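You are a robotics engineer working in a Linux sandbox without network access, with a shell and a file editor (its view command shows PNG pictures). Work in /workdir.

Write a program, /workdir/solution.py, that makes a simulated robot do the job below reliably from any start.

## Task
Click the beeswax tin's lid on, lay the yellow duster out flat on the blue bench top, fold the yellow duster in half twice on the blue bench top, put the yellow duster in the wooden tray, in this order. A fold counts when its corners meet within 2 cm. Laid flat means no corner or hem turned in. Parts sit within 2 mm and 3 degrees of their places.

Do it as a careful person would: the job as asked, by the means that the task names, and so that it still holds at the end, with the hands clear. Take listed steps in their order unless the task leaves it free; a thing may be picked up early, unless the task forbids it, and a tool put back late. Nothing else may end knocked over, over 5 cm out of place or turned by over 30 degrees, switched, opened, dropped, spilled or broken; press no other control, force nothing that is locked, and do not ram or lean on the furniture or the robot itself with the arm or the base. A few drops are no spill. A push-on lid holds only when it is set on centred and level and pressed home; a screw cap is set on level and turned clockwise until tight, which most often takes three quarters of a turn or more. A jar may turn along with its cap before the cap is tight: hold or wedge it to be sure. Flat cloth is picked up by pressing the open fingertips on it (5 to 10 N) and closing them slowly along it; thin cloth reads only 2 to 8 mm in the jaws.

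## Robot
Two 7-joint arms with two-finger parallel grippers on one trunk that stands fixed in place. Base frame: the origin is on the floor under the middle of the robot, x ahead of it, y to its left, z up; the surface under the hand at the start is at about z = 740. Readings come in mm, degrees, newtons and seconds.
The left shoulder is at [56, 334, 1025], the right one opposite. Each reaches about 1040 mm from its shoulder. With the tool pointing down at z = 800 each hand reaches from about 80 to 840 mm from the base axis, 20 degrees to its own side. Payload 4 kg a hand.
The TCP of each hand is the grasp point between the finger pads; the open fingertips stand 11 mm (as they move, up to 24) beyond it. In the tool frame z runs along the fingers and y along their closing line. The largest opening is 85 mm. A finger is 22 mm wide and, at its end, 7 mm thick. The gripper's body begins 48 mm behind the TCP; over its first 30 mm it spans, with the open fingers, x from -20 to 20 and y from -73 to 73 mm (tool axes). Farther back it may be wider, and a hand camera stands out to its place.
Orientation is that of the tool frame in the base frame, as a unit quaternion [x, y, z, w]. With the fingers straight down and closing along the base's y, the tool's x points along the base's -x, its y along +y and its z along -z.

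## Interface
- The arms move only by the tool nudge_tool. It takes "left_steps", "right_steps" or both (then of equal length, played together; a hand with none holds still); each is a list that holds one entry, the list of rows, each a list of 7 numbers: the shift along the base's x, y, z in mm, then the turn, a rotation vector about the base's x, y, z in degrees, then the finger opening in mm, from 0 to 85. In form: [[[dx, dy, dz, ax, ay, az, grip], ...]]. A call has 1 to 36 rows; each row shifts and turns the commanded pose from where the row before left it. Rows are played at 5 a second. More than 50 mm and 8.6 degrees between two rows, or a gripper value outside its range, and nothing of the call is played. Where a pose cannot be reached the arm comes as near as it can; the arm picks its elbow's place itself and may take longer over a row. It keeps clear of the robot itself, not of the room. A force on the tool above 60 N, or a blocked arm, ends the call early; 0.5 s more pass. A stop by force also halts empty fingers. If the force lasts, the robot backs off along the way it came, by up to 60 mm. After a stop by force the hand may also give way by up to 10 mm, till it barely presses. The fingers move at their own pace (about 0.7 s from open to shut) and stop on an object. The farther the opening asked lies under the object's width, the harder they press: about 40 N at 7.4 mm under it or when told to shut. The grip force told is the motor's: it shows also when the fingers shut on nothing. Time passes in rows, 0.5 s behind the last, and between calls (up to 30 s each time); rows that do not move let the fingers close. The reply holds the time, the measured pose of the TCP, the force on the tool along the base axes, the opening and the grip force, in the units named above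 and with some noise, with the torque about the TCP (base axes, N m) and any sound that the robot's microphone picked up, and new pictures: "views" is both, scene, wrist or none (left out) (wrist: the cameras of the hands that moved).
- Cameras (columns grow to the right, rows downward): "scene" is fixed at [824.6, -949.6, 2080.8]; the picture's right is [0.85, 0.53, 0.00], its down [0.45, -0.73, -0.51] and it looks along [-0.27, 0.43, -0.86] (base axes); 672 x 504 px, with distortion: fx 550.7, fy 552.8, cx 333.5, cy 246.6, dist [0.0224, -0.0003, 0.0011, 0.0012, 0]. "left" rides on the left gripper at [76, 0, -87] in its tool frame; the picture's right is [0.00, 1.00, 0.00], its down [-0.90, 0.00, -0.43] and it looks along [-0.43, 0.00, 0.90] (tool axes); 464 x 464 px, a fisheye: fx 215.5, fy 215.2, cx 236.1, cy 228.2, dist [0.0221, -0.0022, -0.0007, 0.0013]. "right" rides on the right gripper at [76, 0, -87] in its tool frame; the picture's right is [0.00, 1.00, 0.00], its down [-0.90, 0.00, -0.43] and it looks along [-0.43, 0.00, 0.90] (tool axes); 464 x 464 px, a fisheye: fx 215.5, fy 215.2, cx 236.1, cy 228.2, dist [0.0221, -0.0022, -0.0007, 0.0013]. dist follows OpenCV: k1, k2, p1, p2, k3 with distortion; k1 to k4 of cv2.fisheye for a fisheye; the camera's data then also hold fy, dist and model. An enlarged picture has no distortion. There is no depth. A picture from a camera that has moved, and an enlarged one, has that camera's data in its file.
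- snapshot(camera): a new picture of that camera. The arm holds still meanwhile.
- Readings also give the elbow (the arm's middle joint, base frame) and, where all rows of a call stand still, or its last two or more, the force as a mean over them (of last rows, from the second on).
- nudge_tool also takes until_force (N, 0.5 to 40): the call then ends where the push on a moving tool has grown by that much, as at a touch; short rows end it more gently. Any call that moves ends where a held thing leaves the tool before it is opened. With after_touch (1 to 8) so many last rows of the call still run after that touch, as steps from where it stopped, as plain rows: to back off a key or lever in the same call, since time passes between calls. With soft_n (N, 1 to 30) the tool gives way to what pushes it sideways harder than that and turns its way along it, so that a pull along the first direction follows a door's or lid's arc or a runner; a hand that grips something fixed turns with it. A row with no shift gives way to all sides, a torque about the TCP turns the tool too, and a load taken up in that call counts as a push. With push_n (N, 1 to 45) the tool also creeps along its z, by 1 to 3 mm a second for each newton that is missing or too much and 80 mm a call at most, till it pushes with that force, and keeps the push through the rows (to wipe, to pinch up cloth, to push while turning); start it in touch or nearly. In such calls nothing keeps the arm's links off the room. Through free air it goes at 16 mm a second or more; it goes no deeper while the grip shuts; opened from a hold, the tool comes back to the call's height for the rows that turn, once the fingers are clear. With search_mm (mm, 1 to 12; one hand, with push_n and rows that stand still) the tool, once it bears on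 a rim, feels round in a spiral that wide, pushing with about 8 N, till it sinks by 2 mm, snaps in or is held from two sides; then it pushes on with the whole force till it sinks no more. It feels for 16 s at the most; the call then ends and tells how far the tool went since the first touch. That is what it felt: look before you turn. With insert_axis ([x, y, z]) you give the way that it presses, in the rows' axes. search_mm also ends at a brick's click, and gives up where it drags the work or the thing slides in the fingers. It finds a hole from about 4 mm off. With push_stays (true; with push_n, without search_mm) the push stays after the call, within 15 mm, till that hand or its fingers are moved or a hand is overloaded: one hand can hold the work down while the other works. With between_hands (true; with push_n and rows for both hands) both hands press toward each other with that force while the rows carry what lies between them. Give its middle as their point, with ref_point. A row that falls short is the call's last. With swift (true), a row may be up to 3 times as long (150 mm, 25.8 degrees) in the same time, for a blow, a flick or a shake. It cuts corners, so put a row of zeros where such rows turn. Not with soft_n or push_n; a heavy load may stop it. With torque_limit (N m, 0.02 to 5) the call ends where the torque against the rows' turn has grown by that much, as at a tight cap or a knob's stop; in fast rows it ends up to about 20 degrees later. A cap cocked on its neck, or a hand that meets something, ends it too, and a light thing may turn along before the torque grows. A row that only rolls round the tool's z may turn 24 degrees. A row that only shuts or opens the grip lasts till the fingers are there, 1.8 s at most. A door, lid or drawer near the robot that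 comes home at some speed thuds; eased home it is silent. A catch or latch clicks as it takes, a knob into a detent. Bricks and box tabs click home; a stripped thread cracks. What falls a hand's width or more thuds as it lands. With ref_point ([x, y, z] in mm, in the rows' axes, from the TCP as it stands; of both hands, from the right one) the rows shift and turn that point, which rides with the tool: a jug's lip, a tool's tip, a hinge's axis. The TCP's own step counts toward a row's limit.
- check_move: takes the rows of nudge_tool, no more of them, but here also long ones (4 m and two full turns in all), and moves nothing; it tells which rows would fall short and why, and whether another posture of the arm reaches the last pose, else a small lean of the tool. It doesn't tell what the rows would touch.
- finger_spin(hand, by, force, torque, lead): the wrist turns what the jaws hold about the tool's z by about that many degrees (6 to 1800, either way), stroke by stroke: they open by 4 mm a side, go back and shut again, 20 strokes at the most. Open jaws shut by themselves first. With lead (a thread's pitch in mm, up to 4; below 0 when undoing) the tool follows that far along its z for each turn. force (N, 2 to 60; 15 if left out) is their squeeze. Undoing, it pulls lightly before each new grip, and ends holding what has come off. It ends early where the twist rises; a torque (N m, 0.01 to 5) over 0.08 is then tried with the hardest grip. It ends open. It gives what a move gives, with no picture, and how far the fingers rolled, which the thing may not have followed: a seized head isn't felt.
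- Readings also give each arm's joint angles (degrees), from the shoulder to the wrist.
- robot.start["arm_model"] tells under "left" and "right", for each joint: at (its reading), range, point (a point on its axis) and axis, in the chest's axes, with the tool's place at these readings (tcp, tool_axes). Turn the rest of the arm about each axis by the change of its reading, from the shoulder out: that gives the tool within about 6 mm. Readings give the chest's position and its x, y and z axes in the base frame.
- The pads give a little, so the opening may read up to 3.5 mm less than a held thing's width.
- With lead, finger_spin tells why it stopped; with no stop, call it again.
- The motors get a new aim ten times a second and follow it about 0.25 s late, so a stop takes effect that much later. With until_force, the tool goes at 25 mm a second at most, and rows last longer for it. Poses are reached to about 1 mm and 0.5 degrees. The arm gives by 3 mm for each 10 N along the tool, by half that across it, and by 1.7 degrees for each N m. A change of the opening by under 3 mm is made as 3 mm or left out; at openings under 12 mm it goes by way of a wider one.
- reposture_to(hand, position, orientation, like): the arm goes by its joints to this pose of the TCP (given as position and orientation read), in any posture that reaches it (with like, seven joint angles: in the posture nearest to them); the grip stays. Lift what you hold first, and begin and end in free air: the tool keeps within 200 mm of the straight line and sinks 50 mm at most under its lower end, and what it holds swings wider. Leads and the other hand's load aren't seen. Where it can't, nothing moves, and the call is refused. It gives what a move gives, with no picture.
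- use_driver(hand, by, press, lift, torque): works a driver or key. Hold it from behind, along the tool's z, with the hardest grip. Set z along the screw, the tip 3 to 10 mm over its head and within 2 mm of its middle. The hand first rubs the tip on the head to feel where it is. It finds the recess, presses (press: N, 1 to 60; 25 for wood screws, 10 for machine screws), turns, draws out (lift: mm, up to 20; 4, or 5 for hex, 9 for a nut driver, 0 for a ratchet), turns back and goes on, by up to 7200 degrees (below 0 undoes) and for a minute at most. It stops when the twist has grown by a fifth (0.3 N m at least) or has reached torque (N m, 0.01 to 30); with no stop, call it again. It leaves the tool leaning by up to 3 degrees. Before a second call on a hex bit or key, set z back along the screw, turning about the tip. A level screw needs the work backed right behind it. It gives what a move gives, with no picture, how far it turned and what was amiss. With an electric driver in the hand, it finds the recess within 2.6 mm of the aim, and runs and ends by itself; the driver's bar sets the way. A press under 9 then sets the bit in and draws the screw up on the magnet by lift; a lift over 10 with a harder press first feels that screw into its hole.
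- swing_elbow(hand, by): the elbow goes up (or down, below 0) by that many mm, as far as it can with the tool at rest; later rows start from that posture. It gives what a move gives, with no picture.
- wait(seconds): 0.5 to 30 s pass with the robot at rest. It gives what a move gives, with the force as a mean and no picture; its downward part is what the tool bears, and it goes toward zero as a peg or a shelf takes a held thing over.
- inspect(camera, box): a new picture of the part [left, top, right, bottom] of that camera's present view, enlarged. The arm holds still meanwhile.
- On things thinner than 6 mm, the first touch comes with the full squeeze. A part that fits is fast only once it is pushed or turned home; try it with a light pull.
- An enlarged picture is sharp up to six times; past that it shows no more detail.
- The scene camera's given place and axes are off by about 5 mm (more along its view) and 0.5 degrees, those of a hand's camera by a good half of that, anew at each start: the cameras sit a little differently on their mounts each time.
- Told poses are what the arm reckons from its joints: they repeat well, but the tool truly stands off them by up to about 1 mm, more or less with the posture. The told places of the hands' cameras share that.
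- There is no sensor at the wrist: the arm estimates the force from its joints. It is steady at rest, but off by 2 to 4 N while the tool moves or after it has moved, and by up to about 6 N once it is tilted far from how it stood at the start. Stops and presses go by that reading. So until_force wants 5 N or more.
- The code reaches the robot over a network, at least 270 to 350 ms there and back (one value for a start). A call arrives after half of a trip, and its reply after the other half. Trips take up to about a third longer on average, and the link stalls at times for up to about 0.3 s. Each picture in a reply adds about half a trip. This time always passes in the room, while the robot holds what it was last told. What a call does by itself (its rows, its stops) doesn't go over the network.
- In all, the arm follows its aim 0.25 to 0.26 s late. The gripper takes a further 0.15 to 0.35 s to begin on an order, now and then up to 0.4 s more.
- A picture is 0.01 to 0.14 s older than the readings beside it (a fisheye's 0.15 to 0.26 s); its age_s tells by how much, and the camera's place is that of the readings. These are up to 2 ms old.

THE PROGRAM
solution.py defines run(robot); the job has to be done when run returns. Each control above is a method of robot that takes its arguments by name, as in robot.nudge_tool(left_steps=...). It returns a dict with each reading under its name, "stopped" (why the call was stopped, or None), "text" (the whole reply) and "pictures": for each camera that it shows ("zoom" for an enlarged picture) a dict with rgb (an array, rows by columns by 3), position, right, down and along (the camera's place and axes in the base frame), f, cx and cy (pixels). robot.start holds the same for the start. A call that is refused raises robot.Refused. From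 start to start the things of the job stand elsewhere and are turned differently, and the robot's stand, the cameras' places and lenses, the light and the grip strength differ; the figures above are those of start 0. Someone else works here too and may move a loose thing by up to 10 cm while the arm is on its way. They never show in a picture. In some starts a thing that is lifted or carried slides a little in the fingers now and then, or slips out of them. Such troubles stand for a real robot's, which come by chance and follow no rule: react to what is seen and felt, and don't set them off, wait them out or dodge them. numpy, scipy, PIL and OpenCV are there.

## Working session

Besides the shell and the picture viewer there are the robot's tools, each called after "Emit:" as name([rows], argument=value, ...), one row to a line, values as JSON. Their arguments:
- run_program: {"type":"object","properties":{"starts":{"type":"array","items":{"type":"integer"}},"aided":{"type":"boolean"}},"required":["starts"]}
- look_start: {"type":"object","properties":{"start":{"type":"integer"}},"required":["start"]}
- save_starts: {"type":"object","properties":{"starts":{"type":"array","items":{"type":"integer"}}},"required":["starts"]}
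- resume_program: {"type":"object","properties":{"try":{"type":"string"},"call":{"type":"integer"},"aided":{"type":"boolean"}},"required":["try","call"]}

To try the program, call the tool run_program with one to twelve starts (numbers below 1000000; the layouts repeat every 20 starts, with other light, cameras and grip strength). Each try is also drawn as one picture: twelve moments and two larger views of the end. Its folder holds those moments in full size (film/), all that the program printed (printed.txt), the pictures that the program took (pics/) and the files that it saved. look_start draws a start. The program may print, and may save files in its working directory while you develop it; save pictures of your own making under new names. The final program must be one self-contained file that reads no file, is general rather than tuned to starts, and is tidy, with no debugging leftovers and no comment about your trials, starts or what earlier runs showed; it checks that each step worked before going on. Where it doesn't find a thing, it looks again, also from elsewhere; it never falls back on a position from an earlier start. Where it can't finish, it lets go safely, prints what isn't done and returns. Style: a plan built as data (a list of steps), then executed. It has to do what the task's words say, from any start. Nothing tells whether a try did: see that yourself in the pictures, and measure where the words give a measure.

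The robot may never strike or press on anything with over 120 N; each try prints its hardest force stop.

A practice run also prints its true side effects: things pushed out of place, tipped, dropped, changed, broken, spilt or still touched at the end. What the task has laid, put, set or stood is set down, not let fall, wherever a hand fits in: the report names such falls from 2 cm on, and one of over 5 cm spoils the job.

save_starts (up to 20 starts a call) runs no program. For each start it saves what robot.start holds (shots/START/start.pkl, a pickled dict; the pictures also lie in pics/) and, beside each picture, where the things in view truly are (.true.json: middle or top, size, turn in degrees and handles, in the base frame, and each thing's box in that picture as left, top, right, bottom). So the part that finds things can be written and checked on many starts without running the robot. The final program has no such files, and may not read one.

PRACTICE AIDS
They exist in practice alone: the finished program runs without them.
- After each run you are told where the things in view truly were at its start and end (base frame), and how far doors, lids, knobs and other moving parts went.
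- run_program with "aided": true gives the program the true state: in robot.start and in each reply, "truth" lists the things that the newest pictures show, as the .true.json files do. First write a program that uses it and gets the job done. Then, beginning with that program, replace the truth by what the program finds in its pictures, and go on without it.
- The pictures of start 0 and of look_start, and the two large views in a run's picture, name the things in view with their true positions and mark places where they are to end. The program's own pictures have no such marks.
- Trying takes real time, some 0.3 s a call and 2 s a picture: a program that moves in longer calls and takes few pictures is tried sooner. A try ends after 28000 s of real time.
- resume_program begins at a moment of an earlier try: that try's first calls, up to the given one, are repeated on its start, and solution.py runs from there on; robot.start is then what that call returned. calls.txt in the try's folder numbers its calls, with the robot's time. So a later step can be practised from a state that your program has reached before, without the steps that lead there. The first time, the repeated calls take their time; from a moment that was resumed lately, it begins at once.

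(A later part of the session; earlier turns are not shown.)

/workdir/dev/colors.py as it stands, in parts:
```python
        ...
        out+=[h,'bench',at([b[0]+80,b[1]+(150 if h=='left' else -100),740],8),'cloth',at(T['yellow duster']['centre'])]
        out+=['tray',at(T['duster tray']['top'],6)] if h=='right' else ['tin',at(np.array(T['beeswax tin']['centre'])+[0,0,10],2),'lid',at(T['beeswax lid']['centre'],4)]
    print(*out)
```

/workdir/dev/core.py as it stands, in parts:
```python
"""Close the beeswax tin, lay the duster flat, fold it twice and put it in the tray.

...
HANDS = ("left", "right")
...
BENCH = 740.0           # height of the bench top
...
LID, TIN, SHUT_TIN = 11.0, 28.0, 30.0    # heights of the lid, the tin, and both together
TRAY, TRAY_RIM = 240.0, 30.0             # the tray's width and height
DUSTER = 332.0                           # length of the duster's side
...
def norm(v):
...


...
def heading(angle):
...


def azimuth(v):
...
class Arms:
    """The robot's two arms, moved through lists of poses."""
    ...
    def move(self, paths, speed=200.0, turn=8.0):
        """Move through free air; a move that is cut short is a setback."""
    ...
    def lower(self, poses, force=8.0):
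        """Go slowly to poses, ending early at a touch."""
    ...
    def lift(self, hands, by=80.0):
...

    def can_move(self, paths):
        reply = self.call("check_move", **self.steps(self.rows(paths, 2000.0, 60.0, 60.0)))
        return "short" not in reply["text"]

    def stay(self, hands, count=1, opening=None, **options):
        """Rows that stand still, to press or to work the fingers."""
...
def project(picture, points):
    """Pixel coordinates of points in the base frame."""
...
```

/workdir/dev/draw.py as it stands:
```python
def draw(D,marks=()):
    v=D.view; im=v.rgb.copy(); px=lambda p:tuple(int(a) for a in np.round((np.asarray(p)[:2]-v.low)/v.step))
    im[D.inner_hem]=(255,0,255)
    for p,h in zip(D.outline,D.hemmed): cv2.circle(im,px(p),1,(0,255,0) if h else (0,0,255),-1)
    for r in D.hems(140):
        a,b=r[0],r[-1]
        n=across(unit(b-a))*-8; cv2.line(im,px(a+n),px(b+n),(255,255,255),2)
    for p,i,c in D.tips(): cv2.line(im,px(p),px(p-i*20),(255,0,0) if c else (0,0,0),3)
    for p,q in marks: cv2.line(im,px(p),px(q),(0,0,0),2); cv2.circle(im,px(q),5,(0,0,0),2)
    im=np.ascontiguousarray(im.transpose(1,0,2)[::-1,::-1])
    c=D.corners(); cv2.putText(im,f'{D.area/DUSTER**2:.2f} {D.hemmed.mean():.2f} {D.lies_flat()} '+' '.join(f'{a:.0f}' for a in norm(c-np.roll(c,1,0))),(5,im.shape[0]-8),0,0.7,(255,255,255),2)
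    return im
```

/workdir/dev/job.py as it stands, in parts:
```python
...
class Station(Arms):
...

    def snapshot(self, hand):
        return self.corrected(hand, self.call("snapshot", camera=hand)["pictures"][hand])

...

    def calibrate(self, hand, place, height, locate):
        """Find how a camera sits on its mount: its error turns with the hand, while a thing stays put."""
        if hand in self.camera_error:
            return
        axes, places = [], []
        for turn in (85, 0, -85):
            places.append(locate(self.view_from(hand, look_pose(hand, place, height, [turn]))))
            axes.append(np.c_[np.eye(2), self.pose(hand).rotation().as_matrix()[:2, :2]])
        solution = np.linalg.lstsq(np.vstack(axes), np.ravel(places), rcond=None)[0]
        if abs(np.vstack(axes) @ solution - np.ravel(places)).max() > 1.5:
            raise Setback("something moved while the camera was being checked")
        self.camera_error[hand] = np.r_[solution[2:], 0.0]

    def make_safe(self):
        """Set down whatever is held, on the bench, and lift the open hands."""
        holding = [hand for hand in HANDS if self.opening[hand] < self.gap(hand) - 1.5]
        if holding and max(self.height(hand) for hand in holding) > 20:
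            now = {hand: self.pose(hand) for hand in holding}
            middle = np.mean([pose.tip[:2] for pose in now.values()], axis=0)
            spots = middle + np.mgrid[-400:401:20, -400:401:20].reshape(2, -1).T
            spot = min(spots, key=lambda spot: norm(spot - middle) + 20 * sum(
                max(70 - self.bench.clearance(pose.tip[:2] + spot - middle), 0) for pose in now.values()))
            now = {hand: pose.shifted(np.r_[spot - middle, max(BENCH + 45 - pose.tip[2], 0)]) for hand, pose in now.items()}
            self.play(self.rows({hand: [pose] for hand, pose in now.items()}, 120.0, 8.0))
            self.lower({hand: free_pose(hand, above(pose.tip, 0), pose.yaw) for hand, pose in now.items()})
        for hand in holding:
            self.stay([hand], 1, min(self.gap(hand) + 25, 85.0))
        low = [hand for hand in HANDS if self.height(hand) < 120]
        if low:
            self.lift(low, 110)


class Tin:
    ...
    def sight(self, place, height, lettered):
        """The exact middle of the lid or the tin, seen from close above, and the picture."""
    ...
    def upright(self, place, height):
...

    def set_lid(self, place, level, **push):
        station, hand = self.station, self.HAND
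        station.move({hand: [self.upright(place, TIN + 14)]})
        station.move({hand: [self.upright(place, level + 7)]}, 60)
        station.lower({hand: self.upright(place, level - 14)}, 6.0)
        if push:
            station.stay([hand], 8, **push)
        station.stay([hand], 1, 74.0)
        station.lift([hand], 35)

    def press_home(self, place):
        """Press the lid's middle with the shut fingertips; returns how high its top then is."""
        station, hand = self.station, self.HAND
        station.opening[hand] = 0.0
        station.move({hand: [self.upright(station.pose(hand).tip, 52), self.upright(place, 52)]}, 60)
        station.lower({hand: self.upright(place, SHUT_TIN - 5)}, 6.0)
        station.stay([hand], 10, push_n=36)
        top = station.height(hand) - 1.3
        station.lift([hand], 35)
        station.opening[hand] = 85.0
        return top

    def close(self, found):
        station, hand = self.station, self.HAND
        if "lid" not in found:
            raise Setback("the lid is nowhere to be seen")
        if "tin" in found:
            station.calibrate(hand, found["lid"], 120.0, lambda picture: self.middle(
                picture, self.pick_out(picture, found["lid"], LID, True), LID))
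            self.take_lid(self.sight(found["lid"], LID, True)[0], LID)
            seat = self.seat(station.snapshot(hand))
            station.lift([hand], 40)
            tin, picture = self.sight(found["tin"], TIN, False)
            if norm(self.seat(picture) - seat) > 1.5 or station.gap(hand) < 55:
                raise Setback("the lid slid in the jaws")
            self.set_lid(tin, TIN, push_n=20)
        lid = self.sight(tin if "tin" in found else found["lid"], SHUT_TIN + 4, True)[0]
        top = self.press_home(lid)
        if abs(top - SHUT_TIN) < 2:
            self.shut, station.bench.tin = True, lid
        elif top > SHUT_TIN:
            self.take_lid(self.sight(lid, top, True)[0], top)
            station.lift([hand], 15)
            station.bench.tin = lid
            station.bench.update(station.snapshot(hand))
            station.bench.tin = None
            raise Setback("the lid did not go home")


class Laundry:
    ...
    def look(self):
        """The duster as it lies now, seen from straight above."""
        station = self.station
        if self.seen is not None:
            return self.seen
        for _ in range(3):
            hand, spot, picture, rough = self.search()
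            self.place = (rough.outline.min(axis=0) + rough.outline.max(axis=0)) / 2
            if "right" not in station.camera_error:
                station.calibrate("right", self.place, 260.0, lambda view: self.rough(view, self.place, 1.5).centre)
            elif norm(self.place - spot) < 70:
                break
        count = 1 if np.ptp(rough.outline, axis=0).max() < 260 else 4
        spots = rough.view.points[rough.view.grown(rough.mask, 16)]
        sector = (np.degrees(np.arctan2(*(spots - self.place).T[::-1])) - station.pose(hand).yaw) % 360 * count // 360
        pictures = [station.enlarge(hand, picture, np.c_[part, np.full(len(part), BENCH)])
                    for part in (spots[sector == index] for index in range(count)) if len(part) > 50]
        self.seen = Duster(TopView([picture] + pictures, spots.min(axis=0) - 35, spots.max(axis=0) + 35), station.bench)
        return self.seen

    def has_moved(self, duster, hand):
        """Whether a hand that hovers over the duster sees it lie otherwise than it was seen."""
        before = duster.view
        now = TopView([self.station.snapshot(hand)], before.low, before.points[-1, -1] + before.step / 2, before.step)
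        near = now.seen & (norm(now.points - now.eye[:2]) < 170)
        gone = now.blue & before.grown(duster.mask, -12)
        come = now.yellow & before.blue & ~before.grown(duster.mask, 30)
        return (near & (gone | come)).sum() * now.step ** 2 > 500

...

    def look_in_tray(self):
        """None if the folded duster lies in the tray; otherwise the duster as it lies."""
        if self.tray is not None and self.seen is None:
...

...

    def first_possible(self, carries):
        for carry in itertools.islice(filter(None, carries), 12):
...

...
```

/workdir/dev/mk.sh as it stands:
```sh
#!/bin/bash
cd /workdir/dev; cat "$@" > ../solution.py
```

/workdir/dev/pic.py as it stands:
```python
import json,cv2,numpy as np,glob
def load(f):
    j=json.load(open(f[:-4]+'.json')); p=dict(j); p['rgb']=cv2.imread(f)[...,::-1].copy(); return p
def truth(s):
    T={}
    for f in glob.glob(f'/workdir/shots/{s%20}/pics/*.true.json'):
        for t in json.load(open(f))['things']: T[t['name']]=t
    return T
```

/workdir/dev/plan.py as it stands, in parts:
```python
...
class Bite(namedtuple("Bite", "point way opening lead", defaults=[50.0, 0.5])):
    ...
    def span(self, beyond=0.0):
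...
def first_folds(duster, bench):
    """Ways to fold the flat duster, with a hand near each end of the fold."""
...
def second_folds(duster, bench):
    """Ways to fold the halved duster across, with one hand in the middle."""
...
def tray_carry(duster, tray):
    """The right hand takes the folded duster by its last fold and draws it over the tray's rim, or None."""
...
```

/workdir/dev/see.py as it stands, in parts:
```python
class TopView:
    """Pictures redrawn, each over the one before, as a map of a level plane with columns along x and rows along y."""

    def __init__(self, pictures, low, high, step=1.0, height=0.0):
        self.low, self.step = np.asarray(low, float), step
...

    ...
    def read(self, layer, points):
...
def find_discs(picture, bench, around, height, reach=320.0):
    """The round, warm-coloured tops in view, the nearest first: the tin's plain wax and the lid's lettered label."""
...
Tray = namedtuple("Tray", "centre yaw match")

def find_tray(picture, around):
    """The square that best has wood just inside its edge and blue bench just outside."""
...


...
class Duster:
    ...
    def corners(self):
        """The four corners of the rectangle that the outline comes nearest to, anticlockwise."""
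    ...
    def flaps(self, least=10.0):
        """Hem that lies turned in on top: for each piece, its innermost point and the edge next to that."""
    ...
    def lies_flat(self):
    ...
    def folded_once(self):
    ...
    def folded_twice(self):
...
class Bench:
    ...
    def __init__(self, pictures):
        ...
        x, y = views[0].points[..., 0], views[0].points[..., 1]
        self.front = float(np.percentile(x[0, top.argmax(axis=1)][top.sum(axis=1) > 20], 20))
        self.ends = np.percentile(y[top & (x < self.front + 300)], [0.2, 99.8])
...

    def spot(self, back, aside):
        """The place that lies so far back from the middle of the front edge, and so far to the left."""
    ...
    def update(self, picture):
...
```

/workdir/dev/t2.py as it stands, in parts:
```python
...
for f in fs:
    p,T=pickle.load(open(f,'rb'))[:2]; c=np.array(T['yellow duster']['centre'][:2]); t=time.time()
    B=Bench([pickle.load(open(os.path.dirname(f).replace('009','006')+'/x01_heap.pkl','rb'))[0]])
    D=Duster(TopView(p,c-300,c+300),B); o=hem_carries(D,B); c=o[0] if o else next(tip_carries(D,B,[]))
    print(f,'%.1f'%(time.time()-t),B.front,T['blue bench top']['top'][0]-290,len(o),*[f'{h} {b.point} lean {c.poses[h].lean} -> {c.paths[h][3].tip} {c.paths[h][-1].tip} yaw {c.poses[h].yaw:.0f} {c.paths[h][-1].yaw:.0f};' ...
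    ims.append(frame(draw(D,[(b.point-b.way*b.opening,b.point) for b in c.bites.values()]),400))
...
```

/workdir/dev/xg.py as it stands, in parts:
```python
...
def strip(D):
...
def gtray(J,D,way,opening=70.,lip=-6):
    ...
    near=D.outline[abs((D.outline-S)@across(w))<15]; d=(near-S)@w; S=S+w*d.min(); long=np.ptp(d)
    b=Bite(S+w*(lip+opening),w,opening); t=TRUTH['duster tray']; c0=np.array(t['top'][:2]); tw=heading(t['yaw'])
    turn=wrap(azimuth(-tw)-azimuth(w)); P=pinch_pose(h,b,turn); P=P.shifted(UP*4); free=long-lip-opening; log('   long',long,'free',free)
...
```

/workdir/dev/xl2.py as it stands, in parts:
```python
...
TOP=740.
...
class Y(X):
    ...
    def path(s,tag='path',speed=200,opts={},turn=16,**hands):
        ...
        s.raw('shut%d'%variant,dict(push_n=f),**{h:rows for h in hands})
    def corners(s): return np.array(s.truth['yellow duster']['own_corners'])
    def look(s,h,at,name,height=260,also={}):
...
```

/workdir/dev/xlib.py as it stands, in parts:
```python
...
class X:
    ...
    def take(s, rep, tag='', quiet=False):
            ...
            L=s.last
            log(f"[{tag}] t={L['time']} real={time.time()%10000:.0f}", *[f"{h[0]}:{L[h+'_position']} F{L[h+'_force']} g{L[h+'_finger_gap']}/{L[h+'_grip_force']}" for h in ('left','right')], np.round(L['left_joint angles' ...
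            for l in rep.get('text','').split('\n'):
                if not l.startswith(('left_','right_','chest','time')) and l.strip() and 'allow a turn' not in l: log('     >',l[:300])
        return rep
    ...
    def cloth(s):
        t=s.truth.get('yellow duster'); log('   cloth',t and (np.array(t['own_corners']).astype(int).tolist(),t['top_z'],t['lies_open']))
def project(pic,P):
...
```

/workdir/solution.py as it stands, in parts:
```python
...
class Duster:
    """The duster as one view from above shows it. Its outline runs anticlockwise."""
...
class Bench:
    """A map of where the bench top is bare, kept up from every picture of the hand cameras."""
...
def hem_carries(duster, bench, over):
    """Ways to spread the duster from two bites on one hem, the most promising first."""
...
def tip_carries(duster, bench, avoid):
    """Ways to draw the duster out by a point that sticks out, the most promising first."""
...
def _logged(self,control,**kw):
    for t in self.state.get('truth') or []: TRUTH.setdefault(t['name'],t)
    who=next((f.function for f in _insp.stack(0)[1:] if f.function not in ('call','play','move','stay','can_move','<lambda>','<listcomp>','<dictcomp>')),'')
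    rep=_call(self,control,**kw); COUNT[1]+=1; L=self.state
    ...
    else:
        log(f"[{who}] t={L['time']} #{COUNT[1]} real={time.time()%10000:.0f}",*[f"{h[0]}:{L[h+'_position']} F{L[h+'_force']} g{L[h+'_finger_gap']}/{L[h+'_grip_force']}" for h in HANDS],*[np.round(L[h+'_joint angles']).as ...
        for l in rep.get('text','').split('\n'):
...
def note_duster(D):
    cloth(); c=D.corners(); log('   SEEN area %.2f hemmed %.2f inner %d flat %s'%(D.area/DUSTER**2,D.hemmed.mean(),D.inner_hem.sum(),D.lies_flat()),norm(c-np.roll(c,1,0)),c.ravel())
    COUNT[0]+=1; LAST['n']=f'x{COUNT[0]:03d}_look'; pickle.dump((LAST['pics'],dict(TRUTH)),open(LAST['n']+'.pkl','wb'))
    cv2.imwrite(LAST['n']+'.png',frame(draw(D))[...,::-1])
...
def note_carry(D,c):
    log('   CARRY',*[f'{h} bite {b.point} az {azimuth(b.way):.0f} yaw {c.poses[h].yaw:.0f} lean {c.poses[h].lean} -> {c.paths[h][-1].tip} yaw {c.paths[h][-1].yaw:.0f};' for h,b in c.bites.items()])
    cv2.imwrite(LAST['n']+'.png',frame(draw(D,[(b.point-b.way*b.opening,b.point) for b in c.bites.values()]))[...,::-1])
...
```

```bash
cd /workdir/dev; mkdir -p old2; mv e*.py act.py x6.py xf.py xg.py xl2.py xlib.py xr.py t1.py t2.py old2/; cp dbg.py old2/dbg.py
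python3 - <<'E'
s=open('job.py').read()
s=s.replace('''            station.lift([hand], 15)
            station.bench.tin = lid
            station.bench.update(station.snapshot(hand))
            station.bench.tin = None
            raise''','''            station.lift([hand], 15)
            raise''')
s=s.replace('''            self.set_lid(tin, TIN, push_n=20)
        lid = self.sight(tin if "tin" in found else found["lid"], SHUT_TIN + 4, True)[0]
''','''            self.set_lid(tin)
            found["lid"] = tin
        lid = self.sight(found["lid"], SHUT_TIN + 4, True)[0]
''')
s=s.replace('''    def set_lid(self, place, level, **push):''','''    def set_lid(self, place):''')
s=s.replace('''        station.move({hand: [self.upright(place, level + 7)]}, 60)
        station.lower({hand: self.upright(place, level - 14)}, 6.0)
        if push:
            station.stay([hand], 8, **push)
''','''        station.move({hand: [self.upright(place, TIN + 7)]}, 60)
        station.lower({hand: self.upright(place, TIN - 14)}, 6.0)
        station.stay([hand], 8, push_n=20)
''')
s=s.replace('''        station = self.station
        spots = [station.bench.spot(back, aside) for back, aside in ((150, -390)''','''        station = self.station
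        self.seen = None
        spots = [station.bench.spot(back, aside) for back, aside in ((150, -390)''')
open('job.py','w').write(s)
E
cat > dbg.py <<'E'


# ======== development only
import os, pickle, time, inspect as _insp, traceback
np.set_printoptions(precision=1, suppress=True, linewidth=200)
LOG=open('log.txt','w'); TRUTH={}; COUNT=[0,0]; LAST={}
def log(*a): print(*a,file=LOG,flush=True)
def cloth():
    t=TRUTH.get('yellow duster')
    if t and 'own_corners' in t:
        c=np.array(t['own_corners']); d=[int(round(norm(c[i]-c[j]))) for i,j in ((0,1),(1,2),(2,3),(3,0),(0,2),(1,3))]
        log('   cloth',c.astype(int).tolist(),'top',t['top_z'],'open',t['lies_open'],'DIST',d)
_call=Arms.call
def _logged(self,control,**kw):
    for t in self.state.get('truth') or []: TRUTH.setdefault(t['name'],t)
    who=next((f.function for f in _insp.stack(0)[1:] if f.function not in ('call','play','move','stay','can_move','lower','lift','<lambda>','<listcomp>','<dictcomp>')),'')
    COUNT[1]+=1
    rep=_call(self,control,**kw); L=self.state
    for t in rep.get('truth') or []: TRUTH[t['name']]=t
    if control=='check_move': log('   check:',' | '.join(l[:200] for l in rep['text'].split('\n') if not l.startswith(('left_','right_','chest','time'))))
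    elif control in ('snapshot','inspect'): LAST[control]=next(iter(rep['pictures'].values()))
    else:
        log(f"[{who}] t={L['time']} #{COUNT[1]} real={time.time()%10000:.0f}",*[f"{h[0]}:{L[h+'_position']} F{L[h+'_force']} g{L[h+'_finger_gap']}/{L[h+'_grip_force']}" for h in HANDS],*[np.round(L[h+'_joint angles']).astype(int) for h in HANDS])
        for l in rep.get('text','').split('\n'):
            if not l.startswith(('left_','right_','chest','time')) and l.strip() and 'allow a turn' not in l: log('     >',l[:260])
    return rep
Arms.call=_logged
def frame(im,size=560):
    k=min(1,size/max(im.shape[:2])); im=cv2.resize(im,None,fx=k,fy=k); o=np.zeros((size,size,3),np.uint8); o[:im.shape[0],:im.shape[1]]=im; return o
def hook(cls,name,after=None,before=None):
    f=getattr(cls,name)
    def g(self,*a,**k):
        if before:
            try: before(self,*a,**k)
            except Exception: log(traceback.format_exc())
        r=f(self,*a,**k)
        if after:
            try: after(self,r,*a,**k)
            except Exception: log(traceback.format_exc())
        return r
    setattr(cls,name,g)
_tv=TopView.__init__
def _tvi(self,pictures,*a,**k): _tv(self,pictures,*a,**k); self._src=(pictures,a,k)
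TopView.__init__=_tvi
def _look(self,D):
    if D is LAST.get('D'): return
    LAST['D']=D; c=D.corners(); COUNT[0]+=1; LAST['n']=f'x{COUNT[0]:03d}_look'
    log('   SEEN %s #%d area %.2f hemmed %.2f flaps %s flat %d once %d twice %d'%(LAST['n'],COUNT[1],D.area/DUSTER**2,D.hemmed.mean(),[int(norm(a-b)) for a,b in D.flaps()],D.lies_flat(),D.folded_once(),D.folded_twice()),norm(c-np.roll(c,1,0)),c.ravel()); cloth()
    b=self.station.bench
    pickle.dump((D.view._src,dict(front=b.front,ends=b.ends,tin=b.tin,bare=b.bare,distances=b.distances),dict(TRUTH)),open(LAST['n']+'.pkl','wb'))
    cv2.imwrite(LAST['n']+'.png',frame(draw(D))[...,::-1])
hook(Laundry,'look',_look)
def _carry(self,c,_):
    log('   CARRY over',c.over,*[f'{h} bite {b.point} az {azimuth(b.way):.0f} yaw {c.poses[h].yaw:.0f} lean {c.poses[h].lean} -> {c.paths[h][-1].tip} yaw {c.paths[h][-1].yaw:.0f};' for h,b in c.bites.items()])
    cv2.imwrite(LAST['n']+'.png',frame(draw(LAST['D'],[(b.span()[0],b.span()[-1]) for b in c.bites.values()]))[...,::-1])
hook(Laundry,'first_possible',_carry)
def _sweep(self,paths):
    p,q=paths.values(); log('   SWEEP',list(paths),p[0].tip,p[1].tip,'hold',q[0].tip)
    cv2.imwrite(LAST['n']+'.png',frame(draw(LAST['D'],[(p[0].tip,p[1].tip),(q[0].tip,q[0].tip)]))[...,::-1])
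hook(Laundry,'sweep',None,_sweep)
hook(Laundry,'has_moved',lambda s,r,*a: log('   MOVED?',r))
hook(Laundry,'find_tray',lambda s,r: log('   TRAY',r,TRUTH.get('duster tray')))
hook(Laundry,'look_in_tray',lambda s,r: (log('   IN TRAY',r is None),cloth()))
def tt(n): return (TRUTH.get(n) or {}).get('centre'),(TRUTH.get(n) or {}).get('tilt')
hook(Tin,'look',lambda s,r: log('   TINLOOK',r,'true',tt('beeswax tin'),tt('beeswax lid')))
hook(Tin,'sight',lambda s,r,p,h,l: log('   SIGHT lettered',l,r[0],'true',tt('beeswax lid' if l else 'beeswax tin')))
hook(Tin,'seat',lambda s,r,p: log('   SEAT',r))
hook(Tin,'press_home',lambda s,r,p: log('   TOP',r))
hook(Station,'calibrate',lambda s,r,h,*a: log('   CALIB',h,s.camera_error.get(h)))
hook(Station,'survey',lambda s,r,_: log('   BENCH',s.bench.front,s.bench.ends,TRUTH.get('blue bench top')))
hook(Station,'make_safe',None,lambda s: log('   SETBACK',traceback.format_exc().strip().split('\n')[-1]))
E
python3 - <<'E'
s=open('/workdir/dev/draw.py').read()
s=s.replace("{D.lies_flat()} '","{D.lies_flat():d}{D.folded_once():d}{D.folded_twice():d} '")
open('/workdir/dev/draw.py','w').write(s)
E
./mk.sh core.py see.py plan.py job.py; python3 -m pyflakes ../solution.py; python3 -c "import sys; sys.path.insert(0,'..'); import solution"; ls ../runs/012_start0/pics; cat ../runs/012_start0/pics/005_left.json
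```

```text
000_left.json
000_left.png
000_right.json
000_right.png
000_scene.json
000_scene.png
005_left.json
005_left.png
006_right.json
006_right.png
008_right.json
008_right.png
009_zoom.json
009_zoom.png
024_right.json
024_right.png
025_zoom.json
025_zoom.png
039_left.json
039_left.png
040_zoom.json
040_zoom.png
053_left.json
053_left.png
054_zoom.json
054_zoom.png
070_right.json
070_right.png
071_zoom.json
071_zoom.png
{"position": [428.5, 379.1, 1119.5], "right": [-0.0053, -1.0, -0.0021], "down": [-0.8999, 0.0039, 0.4361], "along": [-0.4361, 0.0042, -0.8999], "f": 215.5, "cx": 236.1, "cy": 228.2, "fy": 215.2, "dist": [0.0221, -0.0022, -0.0007, 0.0013], "model": "fisheye", "age_s": 0.229}
python3.13: No module named pyflakes
```

```bash
cd /workdir/dev; cat > t1.py <<'E'
import sys,time; sys.path.insert(0,'..')
from solution import *
from pic import *
np.set_printoptions(precision=1, suppress=True, linewidth=200)
for s in range(8):
    d=f'../runs/012_start{s}/pics/'
    pics=[load(d+'005_left.png'),load(d+'006_right.png')]
    T=truth(s); t=time.time()
    b=Bench(pics); B=T['blue bench top']['top']
    print(s,'front',b.front,B[0]-290,'ends',b.ends,B[1]-590,B[1]+590,'%.1fs'%(time.time()-t))
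    spot=b.spot(140,330); t=time.time()
    print('  discs',[(x.place,x.lettered) for x in find_discs(pics[0],b,spot,20,420)],T['beeswax tin']['centre'],T['beeswax lid']['centre'],'%.1fs'%(time.time()-t))
    t=time.time(); tr=find_tray(pics[1],b.spot(150,-390)); print('  tray',tr,T['duster tray']['top'],T['duster tray']['yaw'],'%.1fs'%(time.time()-t))
    t=time.time(); D=Duster(TopView([pics[1]],b.spot(150,0)-450,b.spot(150,0)+450,2.0),b); print('  duster',D.centre,T['yellow duster']['centre'],D.lies_flat(),'%.1fs'%(time.time()-t))
    t=time.time(); h=hem_carries(D,b,False); c=next(tip_carries(D,b,[]),None); print('  carries',len(h),c and list(c.bites),'%.1fs'%(time.time()-t))
E
python3 t1.py
```

```text
0 front 230.0 238.0 ends [-656.  536.] -650.0 530.0 0.2s
  discs [(array([344.5, 337.5]), True), (array([401.5,  63. ]), False)] [400.0, 65.0, 754.0] [342.0, 334.0, 745.0] 0.3s
  tray Tray(centre=array([ 392., -471.]), yaw=4, match=0.721875011920929) [391.0, -471.0, 745.0] -87.0 0.3s
  duster [338.  -54.1] [342.0, -72.0, 762.0] False 0.1s
  carries 0 ['right'] 1.3s
1 front 326.0 338.0 ends [-604.  588.] -600.0 580.0 0.1s
  discs [(array([404.5, 382. ]), False), (array([424. , 503.5]), True)] [406.0, 381.0, 754.0] [425.0, 507.0, 745.0] 0.2s
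  tray Tray(centre=array([ 482., -326.]), yaw=-4, match=0.765625) [483.0, -326.0, 745.0] -95.0 0.2s
  duster [433.4 -82.8] [431.0, -94.0, 761.0] False 0.1s
  carries 0 ['right'] 1.2s
2 front 378.0 388.0 ends [-660.  540.] -650.0 530.0 0.1s
  discs [(array([476. , 415.5]), True)] [595.0, 121.0, 754.0] [478.0, 414.0, 745.0] 0.1s
  tray Tray(centre=array([ 537., -465.]), yaw=-6, match=0.4765625) [531.0, -470.0, 745.0] -96.0 0.3s
  duster [503.8 -54.8] [505.0, -71.0, 763.0] False 0.1s
  carries 0 ['right'] 1.4s
3 front 270.0 288.0 ends [-604.  592.] -600.0 580.0 0.1s
  discs [(array([375.5, 351.8]), False), (array([356. , 453.8]), True)] [380.0, 350.0, 754.0] [357.0, 452.0, 745.0] 0.2s
  tray Tray(centre=array([ 426., -435.]), yaw=0, match=0.8234683871269226) [427.0, -437.0, 745.0] -91.0 0.3s
  duster [409.2  -3.7] [407.0, -17.0, 760.0] False 0.1s
  carries 0 ['right'] 1.1s
4 front 230.0 238.0 ends [-656.  540.] -650.0 530.0 0.1s
  discs [(array([320.5, 320. ]), True), (array([317.5, 219.5]), False)] [323.0, 221.0, 754.0] [322.0, 316.0, 745.0] 0.2s
  tray Tray(centre=array([ 395., -469.]), yaw=-6, match=0.721875011920929) [388.0, -473.0, 745.0] -96.0 0.3s
  duster [313.7 -45.3] [310.0, -59.0, 762.0] False 0.1s
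  carries 0 ['right'] 1.5s
5 front 330.0 338.0 ends [-560.  648.] -550.0 630.0 0.1s
  discs [(array([453.5, 377. ]), False), (array([432.5, 587. ]), True)] [448.0, 374.0, 754.0] [430.0, 583.0, 745.0] 0.1s
  tray Tray(centre=array([ 492., -361.]), yaw=-4, match=0.734375) [489.0, -358.0, 745.0] -94.0 0.2s
  duster [415.1   6.1] [398.0, -13.0, 760.0] False 0.1s
  carries 0 ['right'] 1.1s
6 front 382.0 388.0 ends [-608.  588.] -600.0 580.0 0.1s
  discs [(array([475.5, 363.5]), False), (array([442.5, 491.8]), True)] [473.0, 363.0, 754.0] [441.0, 494.0, 745.0] 0.1s
  tray Tray(centre=array([ 526., -400.]), yaw=-4, match=0.4828124940395355) [523.0, -404.0, 745.0] -95.0 0.2s
  duster [499.3 -57.7] [495.0, -76.0, 761.0] False 0.1s
  carries 0 ['right'] 1.1s
7 front 334.0 338.0 ends [-596.  588.] -600.0 580.0 0.1s
  discs [(array([499.5, 282.5]), False), (array([414., 443.]), True)] [493.0, 283.0, 754.0] [410.0, 443.0, 745.0] 0.1s
  tray Tray(centre=array([ 496., -454.]), yaw=0, match=0.5846313834190369) [491.0, -460.0, 745.0] -91.0 0.2s
  duster [435.3 -53.4] [425.0, -65.0, 759.0] False 0.1s
  carries 0 ['right'] 1.1s
```

```bash
cd /workdir/dev; cat > t2.py <<'E'
import sys,time; sys.path.insert(0,'..')
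from solution import *
from pic import *
ims=[]
for s in (3,1):
  d=f'../runs/012_start{s}/pics/'
  for p in [load(d+'005_left.png'),load(d+'006_right.png')]:
    v=TopView([p],Bench.LOW,Bench.HIGH,4.0); im=v.rgb.copy(); im2=im.copy(); im2[v.blue&v.seen]=(0,0,255)
    x=int((truth(s)['blue bench top']['top'][0]-290-150)/4); im2[:,x]=(255,0,0)
    ims.append(np.vstack([im.transpose(1,0,2)[::-1,::-1],im2.transpose(1,0,2)[::-1,::-1]]))
cv2.imwrite('s.png',np.hstack(ims)[...,::-1])
E
python3 t2.py
```

```text
(no output)
```

View /workdir/dev/s.png

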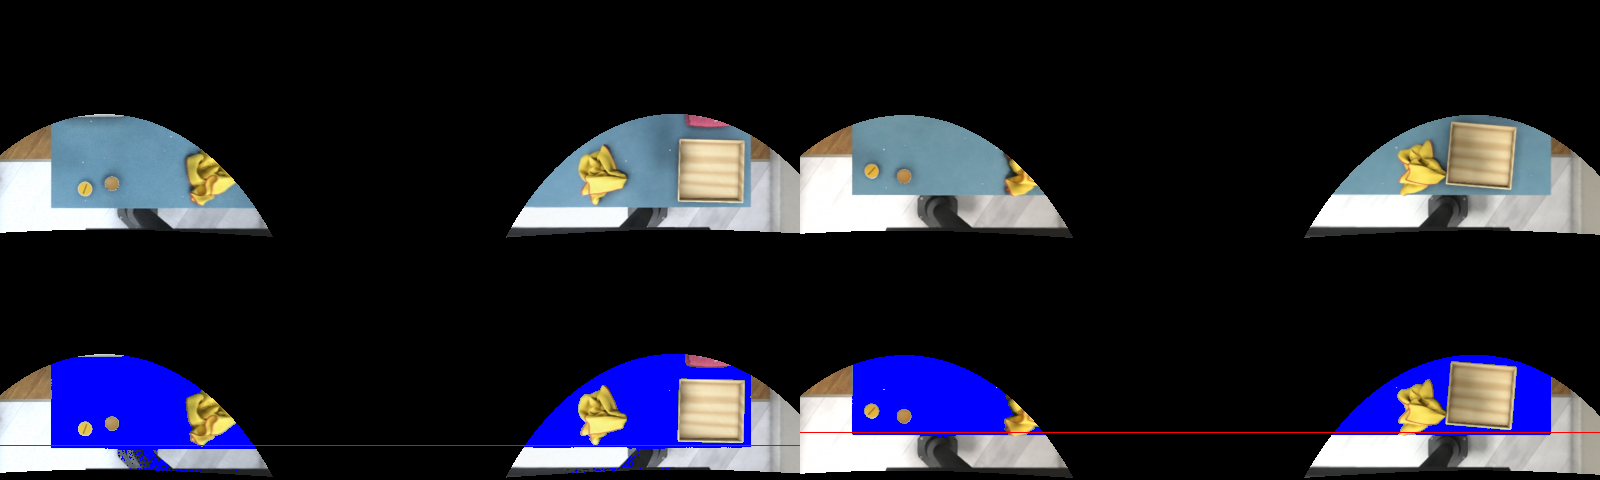

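```bash
cd /workdir/dev; sed -i 's/\[top.sum(axis=1) > 20\], 20))/[top.sum(axis=1) > 20], 45))/' see.py; ./mk.sh core.py see.py plan.py job.py; cat > t3.py <<'E'
import sys,time; sys.path.insert(0,'..')
from solution import *
from pic import *
np.set_printoptions(precision=0, suppress=True, linewidth=200)
def synth(c,L,W,yaw,hems):
    im=np.zeros((1400,1400,3),np.uint8); im[:]=(80,130,165)
    p=dict(position=[c[0],c[1],1240.],right=[0,-1,0],down=[-1,0,0],along=[0,0,-1],f=500.,cx=700,cy=700)
    P=np.array([c+heading(yaw)*a*L/2+heading(yaw+90)*b*W/2 for a,b in ((-1,-1),(1,-1),(1,1),(-1,1))])
    u=project(p,np.c_[P,[740]*4]).astype(np.int32); cv2.fillPoly(im,[u],(220,185,50))
    for i in hems: cv2.line(im,tuple(u[i]),tuple(u[(i+1)%4]),(180,65,44),5)
    p['rgb']=im; return p
for s in range(8):
    d=f'../runs/012_start{s}/pics/'
    b=Bench([load(d+'005_left.png'),load(d+'006_right.png')]); T=truth(s); print(s,'front',b.front,T['blue bench top']['top'][0]-290)
    tr=Tray(np.array(T['duster tray']['top'][:2]),T['duster tray']['yaw']+90,1)
    c=np.array([max(b.front+220,520),-60.]); 
    p=synth(c,332,332,8,range(4)); b.update(p); D=Duster(TopView([p],c-250,c+250),b); t=time.time()
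    k=next(first_folds(D,b),None); print('  flat',D.lies_flat(),k and [(h,x.point,azimuth(x.way),k.paths[h][-1].tip) for h,x in k.bites.items()],'%.1f'%(time.time()-t))
    t=time.time(); h=hem_carries(D,b,False); print('  hems',len(h),'%.1f'%(time.time()-t),[(x.over,x.paths['left'][-1].tip) for x in h[:4]])
    c=k.goal; p=synth(c,166,332,0,(0,2,3)); D=Duster(TopView([p],c-250,c+250),b)
    k=next(second_folds(D,b),None); print('  once',D.folded_once(),k and [(h,x.point,azimuth(x.way),k.poses[h].yaw,k.paths[h][-1].tip,k.paths[h][-1].yaw) for h,x in k.bites.items()])
    c=k.goal; p=synth(c,166,166,0,(0,3)); D=Duster(TopView([p],c-250,c+250),b)
    k=tray_carry(D,tr); print('  twice',D.folded_twice(),k and [(h,x.point,azimuth(x.way),k.poses[h].yaw,k.paths[h][-1].tip,k.paths[h][-1].yaw) for h,x in k.bites.items()])
E
python3 t3.py
```

```text
0 front 234.0 238.0
  flat True [('left', array([497.,  85.]), 8.00343387139316, array([630., 144., 748.])), ('right', array([ 538., -203.]), 8.00343387139316, array([ 630., -144.,  748.]))] 0.1
  hems 12 1.1 [(False, array([730.,  -7., 744.])), (False, array([730., -42., 744.])), (False, array([730.,  -7., 744.])), (False, array([380., -47., 744.]))]
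  once True [('right', array([578.,   0.]), 89.77384003333023, -0.22615996666976912, array([ 510., -110.,  752.]), -90.0)]
  twice True [('right', array([ 489., -112.]), -179.3174763968451, 90.68252360315489, array([ 393., -505.,  756.]), 3.0)]
1 front 330.0 338.0
  flat True [('left', array([527.,  85.]), 8.003433871393188, array([560., 324., 748.])), ('right', array([ 568., -203.]), 8.003433871393188, array([560.,  36., 748.]))] 0.1
  hems 12 1.2 [(False, array([670., 323., 744.])), (False, array([670., 288., 744.])), (False, array([670., 323., 744.])), (False, array([410., 323., 744.]))]
  once True [('right', array([508., 180.]), 89.77384003333026, 179.77384003333026, array([530., 110., 752.]), 90.0)]
  twice True [('right', array([509., 108.]), -179.3174763968451, 90.68252360315492, array([ 480., -360.,  756.]), -4.999999999999972)]
2 front 382.0 388.0
  flat True [('left', array([579.,  85.]), 8.00343387139317, array([ 580., -146.,  748.])), ('right', array([ 620., -203.]), 8.00343387139317, array([ 580., -434.,  748.]))] 0.1
  hems 16 1.5 [(False, array([ 700., -182.,  744.])), (False, array([ 700., -153.,  748.])), (False, array([ 460., -146.,  744.])), (False, array([ 460., -182.,  744.]))]
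  once True [('right', array([ 528., -290.]), 89.77384003333026, -0.2261599666697407, array([ 580., -210.,  752.]), -90.0)]
  twice True [('right', array([ 559., -212.]), -179.3174763968451, 90.68252360315489, array([ 527., -504.,  756.]), -6.0)]
3 front 274.0 288.0
  flat True [('left', array([497.,  85.]), 8.00343387139316, array([510., 114., 748.])), ('right', array([ 538., -203.]), 8.00343387139316, array([ 510., -174.,  748.]))] 0.1
  hems 20 1.4 [(False, array([640., 123., 744.])), (False, array([640.,  88., 744.])), (False, array([640., 123., 744.])), (False, array([640.,  88., 744.]))]
  once True [('right', array([458., -30.]), 89.77384003333025, -0.2261599666697549, array([510., -60., 752.]), -90.0)]
  twice True [('right', array([489., -62.]), -179.3174763968451, 90.68252360315489, array([ 426., -471.,  756.]), -1.0)]
4 front 230.0 238.0
  flat True [('left', array([497.,  85.]), 8.00343387139316, array([510., 114., 748.])), ('right', array([ 538., -203.]), 8.00343387139316, array([ 510., -174.,  748.]))] 0.1
  hems 20 1.1 [(False, array([640., 123., 744.])), (False, array([640.,  88., 744.])), (False, array([640., 123., 744.])), (False, array([640.,  88., 744.]))]
  once True [('right', array([458., -30.]), 89.77384003333025, -0.2261599666697549, array([510., -60., 752.]), -90.0)]
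  twice True [('right', array([489., -62.]), -179.3174763968451, 90.68252360315489, array([ 384., -507.,  756.]), -6.0)]
5 front 330.0 338.0
  flat True [('left', array([527.,  85.]), 8.003433871393188, array([600., 144., 748.])), ('right', array([ 568., -203.]), 8.003433871393188, array([ 600., -144.,  748.]))] 0.1
  hems 14 0.8 [(False, array([720., 143., 744.])), (False, array([720., 108., 744.])), (False, array([720., 128., 744.])), (False, array([480., 129., 744.]))]
  once True [('right', array([548.,   0.]), 89.77384003333026, -0.2261599666697407, array([590., -90., 752.]), -90.0)]
  twice True [('right', array([569., -92.]), -179.31747639684508, 90.68252360315492, array([ 487., -392.,  756.]), -3.9999999999999716)]
6 front 382.0 388.0
  flat True [('left', array([579.,  85.]), 8.00343387139317, array([580., 364., 748.])), ('right', array([ 620., -203.]), 8.00343387139317, array([580.,  76., 748.]))] 0.1
  hems 16 1.0 [(False, array([730., 318., 744.])), (False, array([730., 353., 744.])), (False, array([460., 364., 744.])), (False, array([460., 328., 744.]))]
  once True [('right', array([528., 220.]), 89.77384003333026, 179.77384003333026, array([580., 140., 752.]), 90.0)]
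  twice True [('right', array([559., 138.]), -179.3174763968451, 90.68252360315489, array([ 520., -438.,  756.]), -5.0)]
7 front 334.0 338.0
  flat True [('left', array([531.,  85.]), 8.00343387139317, array([530., 114., 748.])), ('right', array([ 572., -203.]), 8.00343387139317, array([ 530., -174.,  748.]))] 0.1
  hems 18 1.0 [(False, array([650., 123., 744.])), (False, array([650.,  88., 744.])), (False, array([650., 123., 744.])), (False, array([420., 124., 744.]))]
  once True [('right', array([478., -30.]), 89.77384003333025, -0.2261599666697549, array([530., -60., 752.]), -90.0)]
  twice True [('right', array([509., -62.]), -179.3174763968451, 90.68252360315489, array([ 490., -494.,  756.]), -1.0)]
```

```bash
cd /workdir/dev; ./mk.sh core.py see.py plan.py job.py draw.py dbg.py; python3 - <<'E'
import sys,os; sys.path.insert(0,'/workdir'); os.chdir('/tmp'); import solution
E
```

```text
(no output)
```

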